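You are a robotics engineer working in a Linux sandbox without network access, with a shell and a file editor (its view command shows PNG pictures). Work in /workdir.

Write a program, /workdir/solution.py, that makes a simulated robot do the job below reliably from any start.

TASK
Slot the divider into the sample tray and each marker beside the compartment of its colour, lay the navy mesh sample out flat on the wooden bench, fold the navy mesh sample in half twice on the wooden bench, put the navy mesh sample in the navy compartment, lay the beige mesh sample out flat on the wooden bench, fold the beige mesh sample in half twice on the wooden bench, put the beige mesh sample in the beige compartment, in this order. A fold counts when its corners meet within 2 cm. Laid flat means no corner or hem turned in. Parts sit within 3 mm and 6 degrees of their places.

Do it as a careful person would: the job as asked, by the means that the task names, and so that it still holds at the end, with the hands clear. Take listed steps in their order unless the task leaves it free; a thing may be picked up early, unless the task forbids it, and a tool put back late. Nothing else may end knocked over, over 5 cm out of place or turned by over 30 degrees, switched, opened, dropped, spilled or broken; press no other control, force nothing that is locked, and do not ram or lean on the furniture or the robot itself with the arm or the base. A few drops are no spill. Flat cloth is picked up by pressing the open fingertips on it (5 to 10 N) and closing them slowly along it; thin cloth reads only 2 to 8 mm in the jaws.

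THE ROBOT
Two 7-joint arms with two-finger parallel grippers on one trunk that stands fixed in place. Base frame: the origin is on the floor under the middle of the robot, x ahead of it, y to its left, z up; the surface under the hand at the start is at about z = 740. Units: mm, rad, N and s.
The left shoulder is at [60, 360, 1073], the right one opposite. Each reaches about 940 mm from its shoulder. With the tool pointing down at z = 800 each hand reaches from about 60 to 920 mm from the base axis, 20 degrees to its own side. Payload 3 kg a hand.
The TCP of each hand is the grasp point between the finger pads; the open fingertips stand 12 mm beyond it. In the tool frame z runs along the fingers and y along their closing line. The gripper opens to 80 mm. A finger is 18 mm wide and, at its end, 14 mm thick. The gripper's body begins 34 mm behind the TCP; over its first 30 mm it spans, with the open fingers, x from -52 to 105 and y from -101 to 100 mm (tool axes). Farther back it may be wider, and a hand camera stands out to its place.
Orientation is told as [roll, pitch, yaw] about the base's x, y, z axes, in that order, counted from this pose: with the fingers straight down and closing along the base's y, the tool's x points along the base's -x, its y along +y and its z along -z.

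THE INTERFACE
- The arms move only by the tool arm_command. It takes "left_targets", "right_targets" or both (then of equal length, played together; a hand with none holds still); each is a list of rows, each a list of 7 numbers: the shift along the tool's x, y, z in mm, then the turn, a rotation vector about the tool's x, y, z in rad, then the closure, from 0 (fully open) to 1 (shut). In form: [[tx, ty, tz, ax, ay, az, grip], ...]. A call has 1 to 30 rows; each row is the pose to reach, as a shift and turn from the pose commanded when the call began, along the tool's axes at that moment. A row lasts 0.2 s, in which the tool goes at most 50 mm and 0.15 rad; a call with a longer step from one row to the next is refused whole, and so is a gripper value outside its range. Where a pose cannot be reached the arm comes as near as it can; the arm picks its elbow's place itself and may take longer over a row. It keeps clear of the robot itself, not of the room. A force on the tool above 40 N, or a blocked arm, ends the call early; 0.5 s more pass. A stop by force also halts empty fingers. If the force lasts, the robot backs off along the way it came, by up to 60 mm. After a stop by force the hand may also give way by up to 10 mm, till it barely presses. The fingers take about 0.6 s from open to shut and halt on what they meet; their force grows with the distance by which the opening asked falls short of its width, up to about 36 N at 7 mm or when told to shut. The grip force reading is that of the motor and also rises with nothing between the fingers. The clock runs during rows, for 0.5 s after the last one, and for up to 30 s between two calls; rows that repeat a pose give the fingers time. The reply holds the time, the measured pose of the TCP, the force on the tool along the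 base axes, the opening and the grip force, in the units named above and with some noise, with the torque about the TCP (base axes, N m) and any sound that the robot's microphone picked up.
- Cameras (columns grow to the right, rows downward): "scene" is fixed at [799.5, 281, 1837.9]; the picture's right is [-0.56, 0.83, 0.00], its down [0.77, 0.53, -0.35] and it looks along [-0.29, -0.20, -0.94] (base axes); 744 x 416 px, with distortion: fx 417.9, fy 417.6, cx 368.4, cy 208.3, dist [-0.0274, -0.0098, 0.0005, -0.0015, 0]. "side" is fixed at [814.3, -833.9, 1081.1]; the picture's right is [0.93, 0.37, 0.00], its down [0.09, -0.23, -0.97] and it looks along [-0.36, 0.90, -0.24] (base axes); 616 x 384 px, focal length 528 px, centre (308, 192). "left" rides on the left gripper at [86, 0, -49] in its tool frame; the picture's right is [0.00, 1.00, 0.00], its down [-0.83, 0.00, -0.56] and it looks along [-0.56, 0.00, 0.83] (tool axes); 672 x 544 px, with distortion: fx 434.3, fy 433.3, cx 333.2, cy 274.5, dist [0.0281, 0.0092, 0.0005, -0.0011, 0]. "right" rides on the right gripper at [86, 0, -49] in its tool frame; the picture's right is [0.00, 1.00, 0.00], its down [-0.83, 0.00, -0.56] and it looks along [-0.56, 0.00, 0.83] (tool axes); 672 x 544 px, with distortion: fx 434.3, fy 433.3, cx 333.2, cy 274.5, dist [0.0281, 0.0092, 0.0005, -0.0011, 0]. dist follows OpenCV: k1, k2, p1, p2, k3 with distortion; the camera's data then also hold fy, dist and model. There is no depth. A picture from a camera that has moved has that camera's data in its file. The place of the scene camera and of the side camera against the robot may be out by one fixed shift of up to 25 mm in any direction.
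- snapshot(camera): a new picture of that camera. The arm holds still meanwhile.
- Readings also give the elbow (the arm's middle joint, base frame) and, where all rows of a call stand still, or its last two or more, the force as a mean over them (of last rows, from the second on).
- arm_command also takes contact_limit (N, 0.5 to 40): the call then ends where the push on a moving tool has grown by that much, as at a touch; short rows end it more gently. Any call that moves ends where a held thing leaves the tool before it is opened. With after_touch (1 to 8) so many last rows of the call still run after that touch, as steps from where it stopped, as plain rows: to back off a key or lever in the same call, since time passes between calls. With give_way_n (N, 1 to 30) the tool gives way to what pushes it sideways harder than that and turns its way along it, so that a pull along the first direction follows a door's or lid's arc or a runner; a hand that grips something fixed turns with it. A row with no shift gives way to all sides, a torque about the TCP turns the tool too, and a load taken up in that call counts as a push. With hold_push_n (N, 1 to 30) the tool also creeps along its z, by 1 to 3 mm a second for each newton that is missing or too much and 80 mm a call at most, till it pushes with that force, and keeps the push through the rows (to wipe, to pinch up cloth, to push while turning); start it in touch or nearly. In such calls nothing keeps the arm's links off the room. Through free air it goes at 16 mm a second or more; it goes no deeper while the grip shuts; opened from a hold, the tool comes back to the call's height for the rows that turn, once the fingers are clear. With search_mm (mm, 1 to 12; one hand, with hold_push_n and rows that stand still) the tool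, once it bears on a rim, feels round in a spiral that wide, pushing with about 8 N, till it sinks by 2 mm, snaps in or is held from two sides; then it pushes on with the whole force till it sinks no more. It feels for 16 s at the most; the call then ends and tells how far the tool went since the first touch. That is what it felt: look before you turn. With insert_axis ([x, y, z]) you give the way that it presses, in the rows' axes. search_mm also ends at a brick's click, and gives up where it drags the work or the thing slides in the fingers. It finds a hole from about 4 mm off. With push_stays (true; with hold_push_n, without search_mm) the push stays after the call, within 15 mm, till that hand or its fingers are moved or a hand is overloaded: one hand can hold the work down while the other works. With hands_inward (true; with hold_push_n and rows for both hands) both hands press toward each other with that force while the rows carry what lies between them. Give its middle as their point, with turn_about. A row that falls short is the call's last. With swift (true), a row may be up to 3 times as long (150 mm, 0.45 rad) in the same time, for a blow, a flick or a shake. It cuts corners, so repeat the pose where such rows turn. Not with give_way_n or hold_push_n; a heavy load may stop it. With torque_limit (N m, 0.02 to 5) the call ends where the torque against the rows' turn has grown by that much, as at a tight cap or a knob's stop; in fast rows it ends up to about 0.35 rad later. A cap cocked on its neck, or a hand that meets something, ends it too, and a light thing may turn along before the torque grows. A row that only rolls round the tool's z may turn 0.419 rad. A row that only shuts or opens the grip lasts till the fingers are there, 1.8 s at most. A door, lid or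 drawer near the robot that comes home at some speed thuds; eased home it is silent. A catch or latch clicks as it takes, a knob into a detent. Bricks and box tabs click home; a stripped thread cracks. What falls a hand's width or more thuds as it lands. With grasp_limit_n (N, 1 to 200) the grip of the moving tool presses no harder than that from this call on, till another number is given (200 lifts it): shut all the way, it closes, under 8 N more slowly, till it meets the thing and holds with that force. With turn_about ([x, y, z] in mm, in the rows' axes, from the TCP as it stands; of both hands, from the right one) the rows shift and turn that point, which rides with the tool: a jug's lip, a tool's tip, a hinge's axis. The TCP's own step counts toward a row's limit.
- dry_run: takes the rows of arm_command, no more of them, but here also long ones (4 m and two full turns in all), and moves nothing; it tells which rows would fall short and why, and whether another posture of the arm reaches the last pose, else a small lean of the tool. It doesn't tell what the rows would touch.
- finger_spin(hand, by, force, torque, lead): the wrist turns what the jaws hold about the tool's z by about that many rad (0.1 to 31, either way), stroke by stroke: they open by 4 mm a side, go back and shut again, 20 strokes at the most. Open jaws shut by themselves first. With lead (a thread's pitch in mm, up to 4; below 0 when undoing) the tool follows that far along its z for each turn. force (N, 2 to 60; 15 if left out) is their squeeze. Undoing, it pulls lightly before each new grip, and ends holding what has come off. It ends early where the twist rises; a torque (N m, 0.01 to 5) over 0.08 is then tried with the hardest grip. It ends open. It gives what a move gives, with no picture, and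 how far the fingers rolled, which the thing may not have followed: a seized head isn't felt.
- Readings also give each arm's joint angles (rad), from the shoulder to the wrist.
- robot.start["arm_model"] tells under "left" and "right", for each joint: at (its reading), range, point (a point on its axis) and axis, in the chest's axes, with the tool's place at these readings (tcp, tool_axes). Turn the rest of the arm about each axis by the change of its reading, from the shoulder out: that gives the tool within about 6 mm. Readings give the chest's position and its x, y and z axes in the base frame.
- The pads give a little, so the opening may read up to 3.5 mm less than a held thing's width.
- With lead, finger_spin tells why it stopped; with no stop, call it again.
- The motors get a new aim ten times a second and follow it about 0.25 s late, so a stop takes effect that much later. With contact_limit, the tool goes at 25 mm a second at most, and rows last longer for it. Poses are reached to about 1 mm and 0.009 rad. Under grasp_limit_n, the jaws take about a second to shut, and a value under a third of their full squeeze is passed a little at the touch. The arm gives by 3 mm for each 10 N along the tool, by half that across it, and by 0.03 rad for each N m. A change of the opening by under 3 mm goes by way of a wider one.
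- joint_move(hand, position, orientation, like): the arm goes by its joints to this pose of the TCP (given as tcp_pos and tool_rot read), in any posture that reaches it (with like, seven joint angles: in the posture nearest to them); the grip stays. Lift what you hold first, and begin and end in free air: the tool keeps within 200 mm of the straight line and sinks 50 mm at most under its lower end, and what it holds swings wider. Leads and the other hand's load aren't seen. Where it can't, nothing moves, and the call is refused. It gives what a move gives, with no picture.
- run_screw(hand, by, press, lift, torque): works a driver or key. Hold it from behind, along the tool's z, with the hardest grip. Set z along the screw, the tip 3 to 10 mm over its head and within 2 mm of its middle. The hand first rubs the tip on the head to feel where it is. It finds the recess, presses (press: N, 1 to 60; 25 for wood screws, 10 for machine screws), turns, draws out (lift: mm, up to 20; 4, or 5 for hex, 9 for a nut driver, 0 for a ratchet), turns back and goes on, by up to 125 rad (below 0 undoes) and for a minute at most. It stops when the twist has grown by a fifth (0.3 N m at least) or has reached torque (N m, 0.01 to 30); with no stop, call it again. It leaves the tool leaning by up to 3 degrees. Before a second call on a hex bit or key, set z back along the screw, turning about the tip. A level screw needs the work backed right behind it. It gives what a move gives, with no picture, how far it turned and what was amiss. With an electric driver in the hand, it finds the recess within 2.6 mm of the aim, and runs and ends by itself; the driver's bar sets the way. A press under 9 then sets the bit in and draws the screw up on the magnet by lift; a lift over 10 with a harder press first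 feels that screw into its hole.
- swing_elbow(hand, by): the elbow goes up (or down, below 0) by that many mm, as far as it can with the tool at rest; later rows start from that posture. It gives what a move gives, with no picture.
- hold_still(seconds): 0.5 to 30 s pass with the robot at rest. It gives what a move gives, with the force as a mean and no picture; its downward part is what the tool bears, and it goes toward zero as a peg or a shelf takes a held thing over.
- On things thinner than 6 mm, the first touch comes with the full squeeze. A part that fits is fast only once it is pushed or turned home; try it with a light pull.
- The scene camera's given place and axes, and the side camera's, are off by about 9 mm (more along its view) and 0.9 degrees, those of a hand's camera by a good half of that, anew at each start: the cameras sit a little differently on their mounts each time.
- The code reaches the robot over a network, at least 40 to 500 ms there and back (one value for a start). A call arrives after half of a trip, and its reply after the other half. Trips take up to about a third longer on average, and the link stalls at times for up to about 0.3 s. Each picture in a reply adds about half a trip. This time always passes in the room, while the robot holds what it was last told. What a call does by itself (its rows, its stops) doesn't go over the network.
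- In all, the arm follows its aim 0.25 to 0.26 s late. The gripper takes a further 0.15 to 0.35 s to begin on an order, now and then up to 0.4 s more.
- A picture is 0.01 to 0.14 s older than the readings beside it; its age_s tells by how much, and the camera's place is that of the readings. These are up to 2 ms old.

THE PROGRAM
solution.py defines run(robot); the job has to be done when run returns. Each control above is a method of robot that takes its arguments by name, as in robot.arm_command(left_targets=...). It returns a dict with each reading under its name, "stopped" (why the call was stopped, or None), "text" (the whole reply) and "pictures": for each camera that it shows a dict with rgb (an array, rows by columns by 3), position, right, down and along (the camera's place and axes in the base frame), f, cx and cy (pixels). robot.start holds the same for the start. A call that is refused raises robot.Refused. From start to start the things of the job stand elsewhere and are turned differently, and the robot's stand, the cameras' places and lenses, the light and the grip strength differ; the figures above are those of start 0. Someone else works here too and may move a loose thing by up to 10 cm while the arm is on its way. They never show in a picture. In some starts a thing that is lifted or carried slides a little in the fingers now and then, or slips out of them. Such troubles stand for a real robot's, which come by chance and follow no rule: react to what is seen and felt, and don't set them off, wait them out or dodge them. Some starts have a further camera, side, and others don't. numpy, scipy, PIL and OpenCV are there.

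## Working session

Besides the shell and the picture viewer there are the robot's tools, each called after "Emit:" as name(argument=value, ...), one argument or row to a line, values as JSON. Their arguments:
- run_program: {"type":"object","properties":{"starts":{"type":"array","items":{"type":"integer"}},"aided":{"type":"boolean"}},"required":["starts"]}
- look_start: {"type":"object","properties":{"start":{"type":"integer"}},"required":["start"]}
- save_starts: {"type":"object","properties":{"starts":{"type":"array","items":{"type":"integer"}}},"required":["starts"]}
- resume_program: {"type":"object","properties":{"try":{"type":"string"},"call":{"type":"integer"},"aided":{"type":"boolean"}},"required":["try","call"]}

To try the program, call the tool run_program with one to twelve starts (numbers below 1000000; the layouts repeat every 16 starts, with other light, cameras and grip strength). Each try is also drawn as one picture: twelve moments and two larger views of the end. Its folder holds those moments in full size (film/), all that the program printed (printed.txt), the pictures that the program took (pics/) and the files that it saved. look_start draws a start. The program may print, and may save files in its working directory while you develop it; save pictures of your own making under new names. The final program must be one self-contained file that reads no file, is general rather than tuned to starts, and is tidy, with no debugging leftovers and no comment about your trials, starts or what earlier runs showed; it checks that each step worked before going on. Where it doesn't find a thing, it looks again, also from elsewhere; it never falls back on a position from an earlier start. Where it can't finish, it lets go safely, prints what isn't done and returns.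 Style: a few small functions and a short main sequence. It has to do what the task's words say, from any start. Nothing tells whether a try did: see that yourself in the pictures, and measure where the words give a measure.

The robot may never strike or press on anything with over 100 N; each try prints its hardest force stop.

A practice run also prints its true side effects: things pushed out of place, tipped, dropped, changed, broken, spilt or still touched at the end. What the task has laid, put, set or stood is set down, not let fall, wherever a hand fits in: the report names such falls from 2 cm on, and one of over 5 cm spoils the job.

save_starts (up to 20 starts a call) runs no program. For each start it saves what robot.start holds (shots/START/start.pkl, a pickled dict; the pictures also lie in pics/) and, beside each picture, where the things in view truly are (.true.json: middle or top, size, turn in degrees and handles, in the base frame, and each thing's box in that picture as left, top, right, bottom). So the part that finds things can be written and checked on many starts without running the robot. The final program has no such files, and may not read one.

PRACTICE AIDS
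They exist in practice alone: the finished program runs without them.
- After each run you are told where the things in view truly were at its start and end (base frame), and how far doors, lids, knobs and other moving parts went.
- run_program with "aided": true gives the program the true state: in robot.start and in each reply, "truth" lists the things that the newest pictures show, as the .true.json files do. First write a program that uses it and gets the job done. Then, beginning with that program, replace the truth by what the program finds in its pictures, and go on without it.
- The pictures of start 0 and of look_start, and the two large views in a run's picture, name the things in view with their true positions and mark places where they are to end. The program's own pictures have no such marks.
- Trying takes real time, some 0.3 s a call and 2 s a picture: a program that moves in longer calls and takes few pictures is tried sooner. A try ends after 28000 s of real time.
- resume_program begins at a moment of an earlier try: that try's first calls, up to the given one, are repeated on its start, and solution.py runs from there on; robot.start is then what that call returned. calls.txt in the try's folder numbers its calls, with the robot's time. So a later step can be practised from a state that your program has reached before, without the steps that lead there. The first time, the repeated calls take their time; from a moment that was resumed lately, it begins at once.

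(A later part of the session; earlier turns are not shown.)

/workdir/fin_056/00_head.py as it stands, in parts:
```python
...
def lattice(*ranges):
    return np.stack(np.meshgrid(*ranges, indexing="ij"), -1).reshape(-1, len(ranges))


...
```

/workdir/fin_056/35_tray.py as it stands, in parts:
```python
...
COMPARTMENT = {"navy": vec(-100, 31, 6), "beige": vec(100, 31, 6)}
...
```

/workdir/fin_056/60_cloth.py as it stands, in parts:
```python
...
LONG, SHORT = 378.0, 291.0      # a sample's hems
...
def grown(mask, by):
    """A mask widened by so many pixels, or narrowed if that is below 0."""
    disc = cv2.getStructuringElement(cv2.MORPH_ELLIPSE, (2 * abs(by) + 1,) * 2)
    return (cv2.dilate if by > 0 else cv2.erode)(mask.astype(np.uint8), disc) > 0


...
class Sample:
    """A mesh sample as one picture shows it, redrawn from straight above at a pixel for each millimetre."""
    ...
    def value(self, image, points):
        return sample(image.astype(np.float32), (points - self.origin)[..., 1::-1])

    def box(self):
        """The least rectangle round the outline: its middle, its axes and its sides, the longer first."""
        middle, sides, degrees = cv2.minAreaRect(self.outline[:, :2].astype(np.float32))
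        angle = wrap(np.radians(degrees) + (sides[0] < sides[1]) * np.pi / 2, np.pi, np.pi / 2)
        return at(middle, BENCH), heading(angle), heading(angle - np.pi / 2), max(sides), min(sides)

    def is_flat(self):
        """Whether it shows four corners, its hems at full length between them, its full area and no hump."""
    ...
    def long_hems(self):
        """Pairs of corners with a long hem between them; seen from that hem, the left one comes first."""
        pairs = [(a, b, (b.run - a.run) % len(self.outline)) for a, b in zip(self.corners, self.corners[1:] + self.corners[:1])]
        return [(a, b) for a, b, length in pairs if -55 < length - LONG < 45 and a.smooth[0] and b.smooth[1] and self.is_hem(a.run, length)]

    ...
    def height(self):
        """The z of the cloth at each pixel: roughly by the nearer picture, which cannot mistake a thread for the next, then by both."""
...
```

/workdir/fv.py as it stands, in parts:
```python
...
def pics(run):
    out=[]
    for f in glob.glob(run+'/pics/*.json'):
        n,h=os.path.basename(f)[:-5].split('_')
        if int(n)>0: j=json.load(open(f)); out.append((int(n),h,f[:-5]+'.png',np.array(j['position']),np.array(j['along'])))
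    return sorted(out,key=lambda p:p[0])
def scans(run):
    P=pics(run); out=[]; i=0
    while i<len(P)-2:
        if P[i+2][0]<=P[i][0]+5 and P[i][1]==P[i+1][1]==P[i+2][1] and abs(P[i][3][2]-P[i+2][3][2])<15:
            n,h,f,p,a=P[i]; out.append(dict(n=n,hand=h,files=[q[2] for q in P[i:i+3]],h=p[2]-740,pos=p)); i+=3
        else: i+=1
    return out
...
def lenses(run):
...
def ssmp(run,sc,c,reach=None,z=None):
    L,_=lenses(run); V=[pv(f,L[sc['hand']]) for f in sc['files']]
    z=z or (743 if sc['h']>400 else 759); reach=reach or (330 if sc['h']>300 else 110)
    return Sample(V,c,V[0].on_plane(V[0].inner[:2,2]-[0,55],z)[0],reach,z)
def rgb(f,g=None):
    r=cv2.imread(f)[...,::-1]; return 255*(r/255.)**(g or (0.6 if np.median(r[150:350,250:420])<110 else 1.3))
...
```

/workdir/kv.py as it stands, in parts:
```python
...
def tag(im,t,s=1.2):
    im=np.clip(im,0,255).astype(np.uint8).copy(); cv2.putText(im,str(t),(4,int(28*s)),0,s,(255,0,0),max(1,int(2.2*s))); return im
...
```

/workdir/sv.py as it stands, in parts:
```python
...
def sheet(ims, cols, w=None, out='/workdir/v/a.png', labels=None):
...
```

View /workdir/runs/056_start609/film.png

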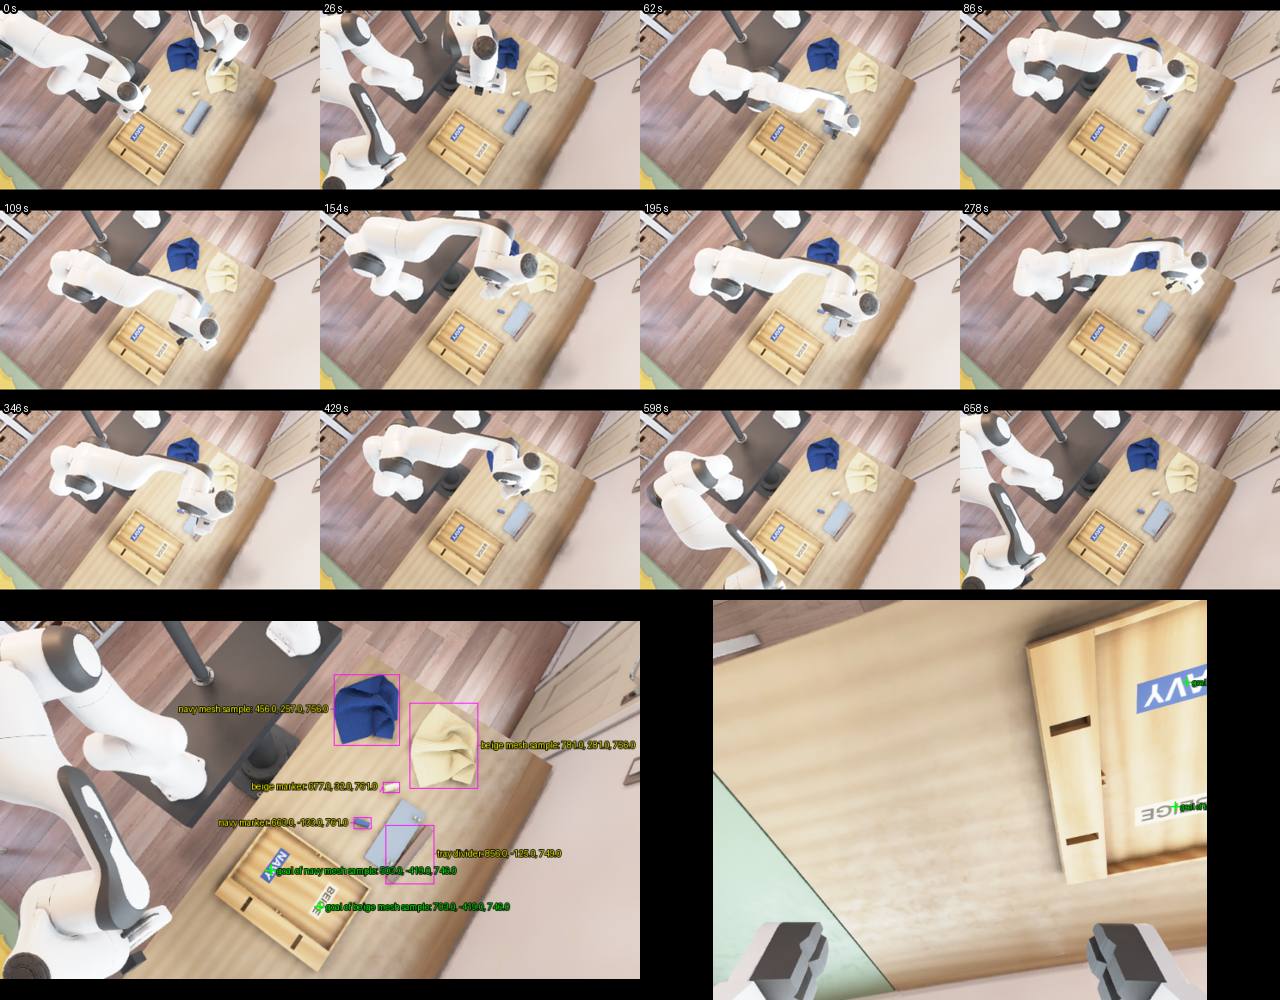

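```bash
cd /workdir; cat fin/50_cell.py fin/40_grasp.py; sed -n 60,139p fin/36_parts.py
```

```text
# ---------------------------------------------------------------- fitting out the tray

# A marker's and the divider's way into the slot: shifts of the lowest corner along and across it, pitch and roll.
ENTRY = np.array([[(-4, -3.5, .12, .22), (-4, 1, .12, .22), (-4, 2.5, .12, 0), (3, 2.5, .12, 0), (3.5, 2.5, 0, 0)],
                  [(-3, -2.5, .05, .3), (3, -2.5, .05, .3), (3, -2.5, -.02, .3), (3, 1.5, -.02, .3), (3, 2.5, 0, 0)]])


class Cell:
    """The robot at the bench, with what it has seen of the tray and the parts."""

    def __init__(self, robot):
        self.arms = Arms(robot)
        self.tray = None
        self.parts = {}
        self.last_seen = {}
        self.misses = []
        self.loose = list(NAME)     # the parts that still stand about

    def survey(self):
        self.survey_tray()
        self.survey_left()

    def survey_tray(self):
        """Finds the tray and, from several sides of it, how the right camera sits on its mount."""
        arms = self.arms
        arms.park("left")
        for x, y in ((600, -330), (600, 50), (560, -700), (600, -330)):
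            view = arms.look("right", vec(x, y, BENCH), 620, 0.42)
            pose = view and tray_in(view)
            if not pose:
                continue
            views = [view] + [arms.look("right", pose[0], *how) for how in ((480, 0.2, 0), (380, 0.3, 1.57), (420, 0.4, -0.9))]
            views = [view for view in views if view]
            seeds = [TRAY.fit([view], *TRAY.hunt([view], pose[0][None], pose[1][None], [10, 10, 6, .02, .02, .03]),
                              range(6), signed=True) for view in views]
            self.tray = TRAY.fit(views, at(pose[0], BENCH), yawed(bearing(pose[1][:, 0])), [0, 1, 5],
                                 [arms.lens["right"]], True, seeds)
            if len(views) > 2 and min(TRAY.score([view], *self.tray) for view in views) > 0.5:
                return
            arms.lens["right"][:] = 0
        raise Trouble("the tray was not found")

    def survey_left(self):
        """Finds, from the tray, how the left camera sits on its mount."""
        arms = self.arms
        arms.park("right")
        for how in ((560, 0.6, -1.2), (620, 0.7, -1.0), (520, 0.7, -1.4)):
            view = arms.look("left", self.tray[0] + [0, 60, 0], *how)
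            if view:
                seed = TRAY.hunt([view], self.tray[0][None], self.tray[1][None], [10, 10, 6, .02, .02, .03])
                TRAY.fit([view], *self.tray, [], [arms.lens["left"]], True, [TRAY.fit([view], *seed, range(6), signed=True)])
                if TRAY.score([view], *self.tray) > 0.5:
                    break
                arms.lens["left"][:] = 0
        arms.park("left")

    def check_tray(self):
        """Looks where the tray stands now, and returns the picture."""
        for how in ((450, 0.2, 0.0), (560, 0.3, 1.2), (600, 0.4, -0.6)):
            view = self.arms.look("right", self.tray[0], *how)
            pose = view and (tray_near(view, *self.tray, 8) or tray_near(view, *self.tray, 120))
            if pose:
                self.tray = pose
                return view
        raise Trouble("the tray was lost from sight")

    def doubt(self, places):
        """What speaks against a part being at each place: the tray's wood is there, or a grasp there came to nothing."""
        inside = clearance(places, fixed_boxes(self.tray)[:4]) < 1.5
        return inside + sum(0.1 * (np.linalg.norm(places - place, axis=-1) < 15) for place in self.misses)

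    def find_parts(self, name, others):
        """Looks for a part, first where it was last, then all over the bench; notes the others seen with it."""
        first = at(self.last_seen.get(name, self.tray[0] + [130, 350, 0]), BENCH)
        spots = sorted(self.tray[0] + lattice((-120, 180), (-250, 50, 350, 650), [0]), key=lambda spot: span(spot, first))
        for k, spot in enumerate(([first] * 2 + spots) * 2):
            if k == 10:
                self.misses = []
            ways = ((450, 0.45, 0.3), (380, 0.5, 1.2), (420, 0.55, -0.4)) if k != 1 else ((300, 0.3, 0), (330, 0.4, 1.7), (330, 0.6, 0.7))
            views = [view for view in (self.arms.look("right", spot, *how) for how in ways) if view]
            for level in () if len(views) < 2 else (5,) if name == "divider" else (5, 27, 16):
                pose = search_part(views, name, spot, level, self.doubt, 0.64 + 0.1 * (level > 5) - 0.08 * (k >= 10))
                if pose:
                    found = {other: search_part(views, other, spot, 5, self.doubt, 0.66) for other in others}
                    for each, pose in {**found, name: pose}.items():
                        if pose:
                            self.parts[each], self.last_seen[each] = pose, pose[0]
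                    return views
        raise Trouble(f"the {NAME[name]} was not found")

    def obstacles(self, name):
        return fixed_boxes(self.tray) + [(*pose, SIZE[other]) for other, pose in self.parts.items() if other != name]

    def free_spot(self, room):
        """A bare place on the bench beside the tray."""
        wanted = at(self.tray[0] + [-70, 330, 0], BENCH)
        spots, view = grid(wanted, 120, 10), self.arms.look("right", wanted, 520, 0.1)
        if view is None:
            raise Trouble("no place to put a part down is in view")
        spot = spots[np.argmax(np.minimum(view.room_at(spots), room) - 0.1 * np.linalg.norm(spots - wanted, axis=1))]
        return spot

    def holds(self, hand, grasp):
        return abs(self.arms.width(hand) - grasp.width + 1) < 3

    def let_go(self, hand, gap):
        arms = self.arms
        arms.move(hand, gap=gap, rows=2)
        arms.glide({hand: [(arms.pos(hand) - arms.axes(hand)[:, 2] * 25,), (arms.pos(hand) - arms.axes(hand)[:, 2] * 25 + UP * 50,)]},
                   step=15)

    def pick(self, name, grasp, views):
        """Takes a part up with the right hand, if a last look shows it still in its place."""
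        arms, pose = self.arms, self.parts.pop(name)
        pos, axes = grasp.hand(pose, closed=False)
        arms.move("right", gap=80)
        if not arms.travel("right", pos - axes[:, 2] * 65, axes) and not arms.travel("right", pos + UP * 60, axes):
            return False
        view = arms.photo("right")
        self.misses.append(pose[0])
        nearby = BOX[name].hunt([view], pose[0][None], pose[1][None], [1, 1, 1, .01, .01, .01], 5)
        if BOX[name].score([view], *nearby) < 0.35 or np.linalg.norm(nearby[0] - pose[0]) > 7:
            return False
        pos, axes = grasp.hand(refine(views + [view], name, *pose), closed=False)
        arms.move("right", pos - axes[:, 2] * 32, axes, grasp.gap(), rows=4, step=12)
        arms.touch("right", pos, axes)
        if np.linalg.norm(pos - arms.pos("right")) < 8:
            arms.move("right", gap=0)
        if not self.holds("right", grasp):
            self.let_go("right", grasp.gap())
            return False
        pos = arms.pos("right")
        # More than a newton hanging from the hand means that the part has caught on something.
        if arms.move("right", pos + UP * 16, step=4, contact_limit=6) and arms.weight("right") < 1.2:
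            self.misses = []
            arms.move("right", pos + UP * 60, step=15)
            return self.holds("right", grasp)
        arms.touch("right", pos)
        self.let_go("right", grasp.gap())
        return False

    def bring(self, hand, name, grasp, goal, height):
        """Carries the held part to that height over a goal; tells whether it is there and still held."""
        arms = self.arms
        pos, axes = grasp.hand(goal)
        above = at(pos, max(pos[2] + 60, arms.pos(hand)[2]))
        done = arms.carry(hand, above, axes) and arms.move(hand, pos + UP * height, axes, step=15)
        self.last_seen[name] = arms.pos(hand) - arms.axes(hand) @ grasp.frame.T @ grasp.point
        return done and self.holds(hand, grasp)

    def put_down(self, hand, name, grasp, goal):
        if self.bring(hand, name, grasp, goal, 20):
            self.arms.touch(hand, grasp.hand(goal)[0] - UP * 12, limit=2.5)
        self.let_go(hand, grasp.gap() + 8)

    def feel_in(self, name, grasp, goal, way):
        """Dips one corner of the held part into its slot, slides it up to the slot's walls and sets it straight.

        Returns how much earlier than expected it touched, as it does when it has slid in the fingers.
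        """
        arms, rim = self.arms, TRAY_HEIGHT - SLOT[name][2]

        def hand(signs, step, height):
            along, across, pitch, roll = step * np.tile(signs, 2)
            corner, axes = SIZE[name] * [*signs, -1] / 2, goal[1] @ spin([0, pitch, 0]) @ spin([-roll, 0, 0])
            return grasp.hand((goal[0] + goal[1] @ (corner + [along, across, height]) - axes @ corner, axes))

        def free(pos, axes):
            return clearance(pos + hand_points(grasp.width) @ axes.T, fixed_boxes(self.tray)).min() > 3 and arms.reaches("right", pos, axes)

        first, *steps = ENTRY[int(name == "divider")]
        near_end = np.sign(grasp.point[0]) or way
        signs = next((signs for signs in lattice([near_end, -near_end], [way, -way]) if free(*hand(signs, first, rim))), None)
        if signs is None:
            return 0
        arms.move("right", *hand(signs, first, rim + 14), step=15)
        arms.settle("right", *hand(signs, first, rim + 5))
        arms.move("right", *hand(signs, first, rim - 14), step=1.2, contact_limit=1.5)
        height = (arms.pos("right") - hand(signs, first, 0)[0])[2]
        down = (-arms.axes("right")[2]).tolist()
        arms.glide({"right": [hand(signs, step, height) for step in steps]}, rows=6, hold_push_n=3.5, insert_axis=down)
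        return max(0, height - rim + 3)

    def insert(self, name, grasp, goal):
        """Feels the held part into its slot; if it will not go, the part is stood on the bench."""
        arms = self.arms
        for attempt, way in enumerate((1, -1, 1)):
            if not self.bring("right", name, grasp, goal, 75):
                return False
            pose = tray_near(arms.photo("right"), *self.tray, 8)
            self.tray = pose or self.tray
            if not pose:
                self.check_tray()
            centre, axes = seat(self.tray, name)
            goal = centre, axes @ yawed(np.pi * (axes[:, 0] @ goal[1][:, 0] < 0))
            if not self.bring("right", name, grasp, goal, 45):
                return False
            pos, axes = grasp.hand(goal)
            home = pos[2] + self.feel_in(name, grasp, goal, way)
            for search in ({}, {}, {"search_mm": 3}, {"search_mm": 3})[:2 + attempt]:
                if arms.pos("right")[2] > home + 2 and self.holds("right", grasp):
                    arms.move("right", rows=10, hold_push_n=7, insert_axis=(-axes[2]).tolist(), **search)
            if arms.pos("right")[2] < home + 4 or arms.touch("right", at(arms.pos("right"), home + 40), limit=12):
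                self.let_go("right", grasp.width + 12)
                return True
        spot = self.free_spot(130)
        self.put_down("right", name, grasp, (spot + UP * SIZE[name][2] / 2, goal[1]))
        return False

    def press_home(self, name):
        """Presses on top of the slotted part with shut fingers; tells whether it is down on the tray's floor."""
        arms, (centre, axes) = self.arms, seat(self.tray, name)
        heights = []
        for shift in (85, -85) if name == "divider" else (0,):
            pos = centre + axes[:, 0] * shift + UP * (SIZE[name][2] / 2 + TIP)
            turn = tool(wrap(bearing(axes[:, 1]), np.pi))
            arms.move("right", gap=2)
            if not arms.carry("right", pos + UP * 45, turn):
                return False
            arms.move("right", pos + UP * 26, step=10)
            arms.touch("right", pos - UP * 5, limit=10)
            heights.append(arms.pos("right")[2] - pos[2])
            arms.move("right", pos + UP * 45, step=15)
        return max(np.abs(heights)) < 2

    def looks_seated(self, name, view):
        """Whether a picture shows both ends of a part in their places."""
        centre, axes = seat(self.tray, name)
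        box, guesses = Box(SIZE[name], SIZE[name][0] / 12), combine(grid(centre, 12, 3), yawed(np.arange(-8, 9) * 4 / SIZE[name][0]) @ axes)
        pose = box.hunt([view], *guesses, [1.5, 1.5, 0, 0, 0, 2 / SIZE[name][0]])
        ends = pose[0] - centre + np.outer([-1, 1], pose[1][:, 0] - axes[:, 0]) * SIZE[name][0] / 2
        return box.score([view], *pose) > 0.3 and abs(ends @ axes[:, 1]).max() < 6

    def is_home(self, name):
        return self.press_home(name) and (name != "divider" or self.looks_seated(name, self.check_tray()))

    def hand_over(self, grasp, goal, spot):
        """The left hand takes the divider, which the right holds by its edges, and stands it on the bench."""
        arms = self.arms
        if not self.bring("right", "divider", grasp, goal, 0):
            return
        approach, outward = vec(0, -1, -1) / np.sqrt(2) @ goal[1], -np.sign(grasp.point[0]) * np.eye(3)[0]
        second = Grasp(outward * 70 - approach * 9, np.c_[outward, np.cross(approach, outward), approach], 0, SIZE["divider"][1])
        pos, axes = second.hand(goal)
        arms.move("left", gap=45)
        if arms.travel("left", pos - axes[:, 2] * 90, axes):
            arms.move("left", pos - axes[:, 2] * 35, axes, step=15)
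            arms.touch("left", pos, axes)
            arms.move("left", gap=0, rows=8)
        if self.holds("left", second):
            self.let_go("right", 60)
            arms.park("right")
            turn = spin([np.pi / 4, 0, 0]) @ goal[1]
            self.put_down("left", "divider", second, (spot + UP * SIZE["divider"][2] / 2, turn))
        else:
            self.let_go("left", 45)
            arms.park("left")
            self.put_down("right", "divider", grasp, (spot + UP * SIZE["divider"][1] / 2, spin([-np.pi / 4, 0, 0]) @ goal[1]))
        arms.park("left")

    def rearrange(self, name, views):
        """Moves a part to a bare place, and stands it up if that can be done."""
        pose, size = self.parts[name], SIZE[name]
        spot, flat = self.free_spot(size[0] / 2 + 60), levelled(pose[1])
        turns = yawed(np.radians([0, 45, -45, 90, -90, 135, -135, 180]))
        choices = [[(spot + UP * (abs(turn[2]) @ size / 2), turn) for turn in turns @ spin([tilt, 0, 0])] for tilt in (0, 0.16, -0.16)]
        choices.append([(spot + UP * (abs(flat[2]) @ size / 2), turn) for turn in sorted(turns @ flat, key=lambda turn: -turn[1, 2])])
        passing = name == "divider" and abs(flat[2, 1]) > 0.5
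        if passing:
            lying = yawed(-bearing(flat[:, 0])) @ flat
            choices = [[(vec(520, 0, BENCH + 150), spin([np.pi / 4, 0, 0]) @ turn @ lying) for turn in yawed(vec(0, np.pi))]]
        for goals in choices:
            plan = plan_transfer(self.arms, grasps(name, pose[1]), pose, goals, self.obstacles(name))
            if plan:
                if self.pick(name, plan[0], views):
                    self.hand_over(*plan, spot) if passing else self.put_down("right", name, *plan)
                return
        self.misses.append(pose[0])

    def slot(self, name):
        """Puts a part into its slot and makes sure that it sits there."""
        waiting = self.loose = [other for other in self.loose if other != name]
        for _ in range(14):
            self.parts.pop(name, None)
            views = self.find_parts(name, waiting)
            pose, (centre, axes) = self.parts[name], seat(self.tray, name)
            plan, upright = None, abs(pose[1][2, 2]) > 0.8
            if upright and span(pose[0], centre) < 6 and pose[0][2] < centre[2] + 10 and self.is_home(name):
                break
            if upright:
                pose = self.parts[name] = pose[0], pose[1] * [1, np.sign(pose[1][2, 2]), np.sign(pose[1][2, 2])]
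                thin = [grasp for grasp in grasps(name, pose[1]) if grasp.width == SIZE[name][1]]
                plan = plan_transfer(self.arms, thin, pose, [(centre, axes), (centre, axes @ yawed(np.pi))], self.obstacles(name))
            in_the_way = [other for other in waiting if other in self.parts and upright
                          and clearance(self.parts[other][0], [(*pose, SIZE[name])]) < 90]
            if plan:
                if self.pick(name, plan[0], views) and self.insert(name, *plan) and self.is_home(name):
                    break
            else:
                self.rearrange(min(in_the_way, key=lambda other: self.parts[other][0][1], default=name), views)
        else:
            raise Trouble(f"the {NAME[name]} would not go into its slot")
        self.parts[name] = seat(self.tray, name)

    def check_parts(self):
        """Makes sure that the parts still sit in their slots: by a look, and where that leaves a doubt by a touch."""
        view = self.check_tray()
        for name in NAME:
            if not self.looks_seated(name, view) and not self.press_home(name):
                self.slot(name)


# ---------------------------------------------------------------- planning grasps

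def hand_points(gap):
    """Points on the outside of a hand, in its tool frame."""
    x, side, outer, z = lattice([-9, 0, 9], [-1, 1], [0, 0.5, 1], np.arange(TIP, -35, -7.5)).T
    fingers = np.c_[x, side * (gap / 2 + outer * (14 + 0.6 * (TIP - z))), z]
    return np.r_[fingers, lattice(np.linspace(-52, 105, 12), np.linspace(-100, 100, 14), [-34])]


def clearance(points, boxes):
    """The distance from each point to the nearest of the boxes, given as (centre, axes, size)."""
    return np.min([np.linalg.norm(np.maximum(abs((points - centre) @ axes) - size / 2, 0), axis=-1)
                   for centre, axes, size in boxes], axis=0)


def fixed_boxes(tray):
    """The tray's walls and floor, and the bench under it."""
    centre, axes = tray
    blocks = [(0, -120, 15, 410, 70, 30), (0, 151, 15, 410, 8, 30), (-201, 0, 15, 8, 310, 30), (201, 0, 15, 8, 310, 30),
              (0, 0, 3, 410, 310, 6), (0, 0, -100, 4000, 4000, 200)]
    return [(centre + axes @ block[:3], axes, vec(*block[3:])) for block in blocks]


def seat(tray, name):
    """The pose of a part that sits in its slot."""
    centre, axes = tray
    return centre + axes @ (SLOT[name] + UP * SIZE[name][2] / 2), axes @ yawed(np.pi / 2)


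class Grasp(NamedTuple):
    point: np.ndarray       # the TCP in the part's frame
    frame: np.ndarray       # the tool's axes in the part's frame, once the pads hold it
    skew: float             # how far the pads slant against the part before they close
    width: float

    def gap(self):
        return self.width + 16 + 40 * abs(self.skew)

    def hand(self, pose, closed=True):
        """The hand's pose for a pose of the part."""
        slant = spin(self.frame[:, 0] * self.skew * (not closed))
        return pose[0] + pose[1] @ self.point, pose[1] @ slant @ self.frame


def grasps(name, axes):
    """Ways to hold a part as it rests, the plainest first."""
    size, unit, options = SIZE[name], np.eye(3), []
    top = np.argmax(abs(axes[2]))
    up = unit[top] * np.sign(axes[2, top])
    deepest = size[1] - TIP - 2 if top == 1 else 9
    leans, skews = np.radians([0, -11, 11, -22, 22, -33, 33, -45, 45, -57, 57]), np.radians([0, -5, 5, -10, 10, -15, 15, -20, 20])
    for across in (k for k in range(3) if k != top and size[k] < 60):
        shifts = (0, -13, 13) if name != "divider" else (45, 60, 75, 90) if across == 1 else (65, 85)
        for sign, shift, lean, skew, rise in lattice([-1, 1], shifts, leans, skews, (0, 4)):
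            frame = np.c_[np.cross(unit[across] * sign, -up), unit[across] * sign, -up]
            point = up * (size[top] / 2 - deepest + rise) + frame[:, 0] * shift
            cost = abs(lean) + 2.5 * abs(skew) + abs(shift) / 100 + rise / 10
            options.append((cost, Grasp(point, frame @ spin([0, lean, 0]), skew, size[across])))
    return [grasp for _, grasp in sorted(options, key=lambda option: option[0])]


def plan_transfer(arms, options, pose, goals, boxes):
    """One of the grasps, and one of the goals to which the right hand can take the part with it, or None."""
    def room(pos, axes, points):
        far = np.linalg.norm(pos - 207 * axes[:, 2] - arms.shoulder("right")) > 800
        return 0 if far else clearance(pos + points @ axes.T, boxes).min()

    def reaches(pos, axes):
        return arms.reaches("right", pos, axes) and arms.reaches("right", pos + UP * 60, axes)

    for margin in (6, 1):
        for grasp in options:
            points, (pos, axes) = hand_points(grasp.gap()), grasp.hand(pose, closed=False)
            if room(pos, axes, points) > 1 and room(pos + UP * 6, axes, points) > margin:
                free = [goal for goal in goals if room(*grasp.hand(goal), points) > 1]
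                goal = free and reaches(pos, axes) and next((goal for goal in free if reaches(*grasp.hand(goal))), None)
                if goal:
                    return grasp, goal
    return None


    return np.clip(2 * total / weights, -0.25, 0.25)


def rate(views, name, centre, axes):
    """How surely the part is at a pose, and the pose with the part's top as its z."""
    flips = [axes, axes * [1, -1, -1]]
    marks = [0.01 * flip[2, 2] + (name != "divider") * lettering(views, centre, flip) for flip in flips]
    score = (BOX[name].score(views, centre, axes) + max(marks)) * has_colour(views, name, centre, axes)
    return score, (centre, flips[np.argmax(marks)])


def divider_guesses(views, spot):
    """Sets of poses along the runs of places that every picture shows brown."""
    steps, shown, brown = np.arange(-260, 260, 4), 0, 0
    places = at(spot, BENCH) + lattice(steps, steps, np.arange(2, 90, 4))
    for view in views:
        pixels = view.pixels(places)
        shown = shown + view.shows(pixels)
        brown = brown + view.shows(pixels) * (sample(view.brown, pixels) > 0.4)
    solid = (shown > 1) & (brown == shown)
    labels = ndimage.label(ndimage.binary_dilation(solid.reshape(len(steps), len(steps), -1), iterations=2))[0].ravel()
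    counts = np.bincount(labels[solid])
    for label in (label for label in np.argsort(-counts)[:3] if counts[label] > 100):
        run = places[solid & (labels == label)]
        along = np.linalg.svd(run - run.mean(0), full_matrices=False)[2][0]
        axes = yawed(bearing(along)) @ spin([0, -np.arcsin(along[2]), 0])
        centres = run.mean(0) + lattice(np.arange(-60, 61, 6), [-4, 0, 4], [-8, -4, 0, 4, 8]) @ axes.T
        for rolls in np.arange(0, np.pi, np.pi / 24).reshape(6, 4):
            yield combine(centres, np.array([axes @ spin([roll, 0, 0]) for roll in rolls]))


def marker_guesses(views, spot, level, doubt):
    """Sets of poses at the places, about that high above the bench, where the edges look most like a marker's."""
    size, spots, busy = SIZE["navy"], grid(at(spot, BENCH + level + 15), 240, 6), 0
    for view in views:
        pixels = view.pixels(spots)
        busy = busy + view.shows(pixels) * (sample(blur(np.linalg.norm(view.grain[0], axis=2), 9), pixels) > 0.1)
    spots, rough = spots[busy >= 2], Box(size, 12.5)
    tilts = [spin([x, y, 0]) for x, y in ((0, 0), (0.3, 0), (-0.3, 0), (0, 0.28), (0, -0.28))]
    for stance, tries in zip(STANCES, (8, 3, 3) if len(spots) > 1 else ()):
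        centres, axes = combine(spots + UP * (abs(stance[2]) @ size / 2 - 15), yawed(np.arange(0, np.pi, 0.24)) @ stance)
        scores = np.concatenate([np.ravel(rough.score(views, centres[i:i + 2000], axes[i:i + 2000], 1))
                                 for i in range(0, len(centres), 2000)]) - doubt(centres)
        for _ in range(tries):
            best, yaw = centres[scores.argmax()], bearing(axes[scores.argmax()] @ stance[0])
            scores[np.linalg.norm(centres - best, axis=1) < 20] = -9
            near = yawed(yaw + np.arange(-6, 7) * 0.24)
            yield combine(grid(best, 12, 4), np.concatenate([near @ tilt @ stance for tilt in tilts]))


def search_part(views, name, spot, level, doubt, least):
    """The pose of a part near a spot, or None; its score, less the doubt about its place, has to reach the least."""
    size = SIZE[name]
    guesses = divider_guesses(views, spot) if name == "divider" else marker_guesses(views, spot, level, doubt)
    found = [rate(views, name, *BOX[name].hunt(views, *poses, [4, 4, 5, *[8 / size[0]] * 3], 8)) for poses in guesses]
    found = [(score, settled(views, name, *pose)) for score, pose in found if score > least]
    found = [(score - doubt(centre), (centre, axes)) for score, (centre, axes) in found
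             if centre[2] - abs(axes[2]) @ size / 2 > BENCH - 6]
    return max([(least, None), *found], key=lambda item: item[0])[1]


def settled(views, name, centre, axes):
    """A part's pose made exact; it counts as level unless a tilt fits the pictures clearly better."""
    box = BOX[name]
    flat = box.hunt(views, *combine(grid(centre, 4, 2), levelled(axes)[None]), [2, 2, 4, 0, 0, 4 / SIZE[name][0]])
    level = box.score(views, *flat) > box.score(views, centre, axes) - (0.12 if name == "divider" else 0.03)
    return refine(views, name, *(flat if level else (centre, axes)))


def levelled(axes):
    """The nearest axes of which one is plumb."""
    plumb = axes[:, np.argmax(abs(axes[2]))]
    return spin(np.cross(plumb * np.sign(plumb[2]), UP) / np.sinc(np.arccos(min(1, abs(plumb[2]))) / np.pi)) @ axes


def refine(views, name, centre, axes):
    """Fits a part's pose to the pictures; a part that rests level stays level."""
    return BOX[name].fit(views, centre, axes, [0, 1, 2, 5] if abs(axes[2]).max() > 0.9999 else range(6))
```

```bash
cd /workdir; cat > t68.py <<'E'
exec(open('/workdir/fv.py').read())
ims=[]
for k in (600,601,603,604,605,606,607,608,610,611):
    r=f'runs/056_start{k}'; L,tray=lenses(r); S=scans(r); T=[s for s in S if 300<s['h']<400][-2:]; h=tray[1].T[:2]*np.sign(tray[1][0,0])
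    for sc,col in zip(T,COMPARTMENT):
        ctr=tray[0]+tray[1]@COMPARTMENT[col]; s=Sample([pv(f,L[sc['hand']]) for f in sc['files']],col,ctr,150,759)
        m,al,ac,Ln,W=s.box(); H=s.height[grown(s.mask,-8)]-746
        c=m-al*Ln/2-ac*W/2; legs=np.array([ac,al]); v=lambda xs,ys:round(float(np.median(s.value(s.height,c+lattice(np.arange(*xs,4),np.arange(*ys,4))@legs))-746),1)
        print(k,col,round(Ln),round(W),round(s.area/Ln/W,3),'mean %.1f'%H.mean(),np.percentile(H,[5,25,50,75,95]).round(1),'corner',v((12,40),(12,40)),'mid',v((15,90),(75,120)),v((60,130),(70,120)))
        ims.append(tag(cv2.applyColorMap(np.clip((s.height-746)*6,0,255).astype(np.uint8),cv2.COLORMAP_JET)[40:260,20:280,::-1].copy(),k,.6))
sheet(ims,7); os.rename('v/a.png','v/b.png')
E
cat > t69.py <<'E'
exec(open('/workdir/fv.py').read())
r='runs/056_start602'; S={s['n']:s for s in scans(r)}
for n in (497,525,553):
    s=ssmp(r,S[n],'beige'); c=np.array([k.point for k in s.corners]); print(n,s.is_flat(),c.round().tolist(),np.linalg.norm(c-np.roll(c,1,0),axis=1).round(),s.area/LONG/SHORT,np.percentile(s.height[s.mask],[1,50,99]),len(s.long_hems()),[k.smooth for k in s.corners],lenses(r)[0],lenses(r)[1][0])
r='runs/056_start609'; P=[p for p in pics(r) if 30<p[0]<175]
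sheet([tag(cv2.resize(rgb(p[2]),(240,194),interpolation=cv2.INTER_AREA),p[0],.6) for p in P],8,) ; os.rename('v/a.png','v/c.png')
print(' '.join(l.split()[0]+l.split()[3][0]+(':'+l.split()[1] if l.split()[3][0]=='s' else '') for l in list(open(r+'/calls.txt'))[25:330]))
E
(OMP_NUM_THREADS=1 python3 t69.py > /tmp/a1 2>&1 & OMP_NUM_THREADS=1 python3 t68.py > /tmp/a0 2>&1; wait); cat /tmp/a0 /tmp/a1
```

```text
600 navy 206 175 0.861 mean 24.6 [11.2 18.6 24.6 29.8 38.8] corner 10.8 mid 16.6 22.0
600 beige 191 155 0.937 mean 19.6 [11.9 12.9 16.4 26.9 31.3] corner 12.4 mid 12.0 13.1
601 navy 201 157 0.926 mean 24.3 [11.5 16.5 24.1 31.4 38.4] corner 11.0 mid 16.0 22.4
601 beige 191 157 0.958 mean 19.0 [12.5 14.1 16.9 24.6 27.8] corner 14.2 mid 12.6 14.4
603 navy 190 155 0.96 mean 21.8 [14.5 15.6 19.1 29.1 31.9] corner 14.8 mid 14.8 15.7
603 beige 190 153 0.962 mean 20.5 [14.9 15.9 18.  25.2 29.9] corner 15.9 mid 15.1 15.9
604 navy 190 154 0.953 mean 20.3 [13.2 14.3 17.5 27.2 31.2] corner 13.9 mid 13.3 14.3
604 beige 199 169 0.883 mean 25.6 [11.6 17.1 25.8 32.9 42.2] corner 14.2 mid 13.5 25.5
605 navy 191 157 0.947 mean 20.5 [12.7 13.8 17.9 27.7 32.3] corner 13.4 mid 13.0 14.1
605 beige 192 159 0.953 mean 17.8 [12.  13.3 16.  21.9 26.6] corner 13.2 mid 12.2 13.6
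606 navy 194 159 0.939 mean 20.4 [12.3 13.7 17.8 27.7 31.9] corner 12.8 mid 12.7 14.1
606 beige 193 157 0.945 mean 22.8 [16.5 19.1 23.4 26.3 28.7] corner 15.6 mid 17.8 20.0
607 navy 191 157 0.952 mean 21.2 [13.5 14.8 18.8 28.  32.8] corner 13.7 mid 14.0 14.8
607 beige 192 158 0.955 mean 21.2 [14.1 17.4 20.7 25.3 29.2] corner 14.5 mid 18.7 15.2
608 navy 191 157 0.954 mean 20.5 [12.5 13.7 18.1 27.1 32.3] corner 13.8 mid 12.6 13.9
608 beige 198 158 0.927 mean 19.8 [13.5 15.3 18.  24.6 28.7] corner 14.8 mid 13.9 15.5
610 navy 187 157 0.959 mean 19.7 [12.9 15.6 19.1 23.6 27.7] corner 13.8 mid 15.7 15.5
610 beige 191 158 0.948 mean 22.2 [13.6 16.1 20.8 28.6 32.8] corner 15.4 mid 14.7 15.5
611 navy 189 155 0.956 mean 18.9 [12.2 13.8 18.5 23.1 27.5] corner 12.3 mid 12.8 16.5
611 beige 186 155 0.954 mean 20.0 [13.2 16.1 19.4 23.2 28.2] corner 14.6 mid 15.5 15.7
497 True [[341.0, -172.0, 745.0], [636.0, -165.0, 745.0], [633.0, 207.0, 745.0], [339.0, 203.0, 745.0]] [375. 295. 371. 294.] 1.023227695049001 [743.11809082 744.34991455 747.5526709 ] 2 [array([ True,  True]), array([ True,  True]), array([ True,  True]), array([ True,  True])] {'right': array([-9.52093752e-03,  1.32419614e-02,  3.72330677e-03, -6.67322220e-01,
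        2.53526787e+00, -5.83967057e+00]), 'left': array([-6.29185315e-03, -4.82276226e-03, -1.09891220e-02, -3.06788666e+00,
        9.42818569e-01, -1.02613685e+01])} [ 552.26901473 -350.91998942  740.        ]
525 True [[346.0, -172.0, 741.0], [644.0, -164.0, 742.0], [639.0, 209.0, 742.0], [341.0, 206.0, 743.0]] [378. 298. 373. 297.] 1.0245549919089438 [740.25474854 741.52148438 744.56384399] 2 [array([ True,  True]), array([ True,  True]), array([ True,  True]), array([ True,  True])] {'right': array([-9.52093752e-03,  1.32419614e-02,  3.72330677e-03, -6.67322220e-01,
        2.53526787e+00, -5.83967057e+00]), 'left': array([-6.29185315e-03, -4.82276226e-03, -1.09891220e-02, -3.06788666e+00,
        9.42818569e-01, -1.02613685e+01])} [ 552.26901473 -350.91998942  740.        ]
553 True [[349.0, -171.0, 744.0], [643.0, -165.0, 744.0], [640.0, 203.0, 744.0], [346.0, 205.0, 746.0]] [376. 294. 367. 294.] 1.0193821705849198 [742.92138672 743.87237549 747.02587891] 2 [array([ True,  True]), array([ True,  True]), array([ True,  True]), array([ True,  True])] {'right': array([-9.52093752e-03,  1.32419614e-02,  3.72330677e-03, -6.67322220e-01,
        2.53526787e+00, -5.83967057e+00]), 'left': array([-6.29185315e-03, -4.82276226e-03, -1.09891220e-02, -3.06788666e+00,
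        9.42818569e-01, -1.02613685e+01])} [ 552.26901473 -350.91998942  740.        ]
26h 27s:44.2 28a 29j 30a 31s:55.6 32a 33a 34a 35a 36h 37a 38a 39a 40j 41h 42s:70.7 43j 44h 45s:74.2 46j 47h 48s:78.9 49a 50j 51a 52s:90.8 53a 54a 55a 56a 57h 58a 59a 60a 61j 62h 63s:106.3 64j 65h 66s:109.9 67j 68h 69s:114.6 70j 71h 72s:121.5 73a 74j 75a 76s:127.8 77a 78a 79a 80a 81a 82j 83h 84s:139.4 85j 86h 87s:142.9 88j 89h 90s:147.6 91j 92h 93s:154.8 94j 95h 96s:157.9 97j 98h 99s:161.5 100j 101h 102s:166.2 103j 104h 105s:174.0 106j 107h 108s:177.2 109j 110h 111s:180.7 112j 113h 114s:185.4 115j 116h 117s:192.9 118j 119h 120s:196.1 121j 122h 123s:199.6 124j 125h 126s:204.3 127a 128j 129a 130s:215.6 131a 132a 133a 134a 135a 136a 137j 138h 139s:229.0 140j 141h 142s:232.5 143j 144h 145s:237.2 146j 147h 148s:241.6 149j 150h 151s:245.2 152j 153h 154s:248.9 155j 156h 157s:252.5 158j 159h 160s:257.2 161j 162h 163s:262.2 164j 165h 166s:265.8 167j 168h 169s:270.4 170j 171h 172s:275.3 173j 174h 175s:279.1 176j 177h 178s:284.6 179j 180h 181s:288.3 182j 183h 184s:293.2 185j 186h 187s:298.7 188j 189h 190s:302.3 191j 192h 193s:307.2 194j 195h 196s:312.1 197j 198h 199s:315.7 200j 201h 202s:320.4 203j 204h 205s:325.9 206j 207h 208s:329.2 209j 210h 211s:333.2 212j 213h 214s:336.5 215j 216h 217s:340.9 218j 219h 220s:345.7 221j 222h 223s:349.2 224j 225h 226s:353.9 227j 228h 229s:362.1 230j 231h 232s:365.3 233j 234h 235s:369.0 236j 237h 238s:373.6 239j 240h 241s:380.9 242j 243h 244s:384.2 245j 246h 247s:387.7 248j 249h 250s:392.3 251j 252h 253s:399.6 254j 255h 256s:402.8 257j 258h 259s:406.3 260j 261h 262s:410.9 263j 264h 265s:414.8 266j 267h 268s:418.2 269j 270h 271s:421.7 272j 273h 274s:425.2 275j 276h 277s:429.9 278a 279j 280a 281s:441.6 282a 283j 284h 285s:446.7 286j 287h 288s:450.2 289j 290h 291s:454.8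 292j 293h 294s:459.3 295j 296h 297s:463.2 298j 299h 300s:466.7 301j 302h 303s:470.3 304j 305h 306s:475.0 307j 308h 309s:482.6 310a 311j 312a 313s:488.3 314a 315a 316a 317a 318a 319j 320h 321s:499.4 322j 323h 324s:503.0 325j 326h 327s:507.6 328j 329h 330s:511.5
```

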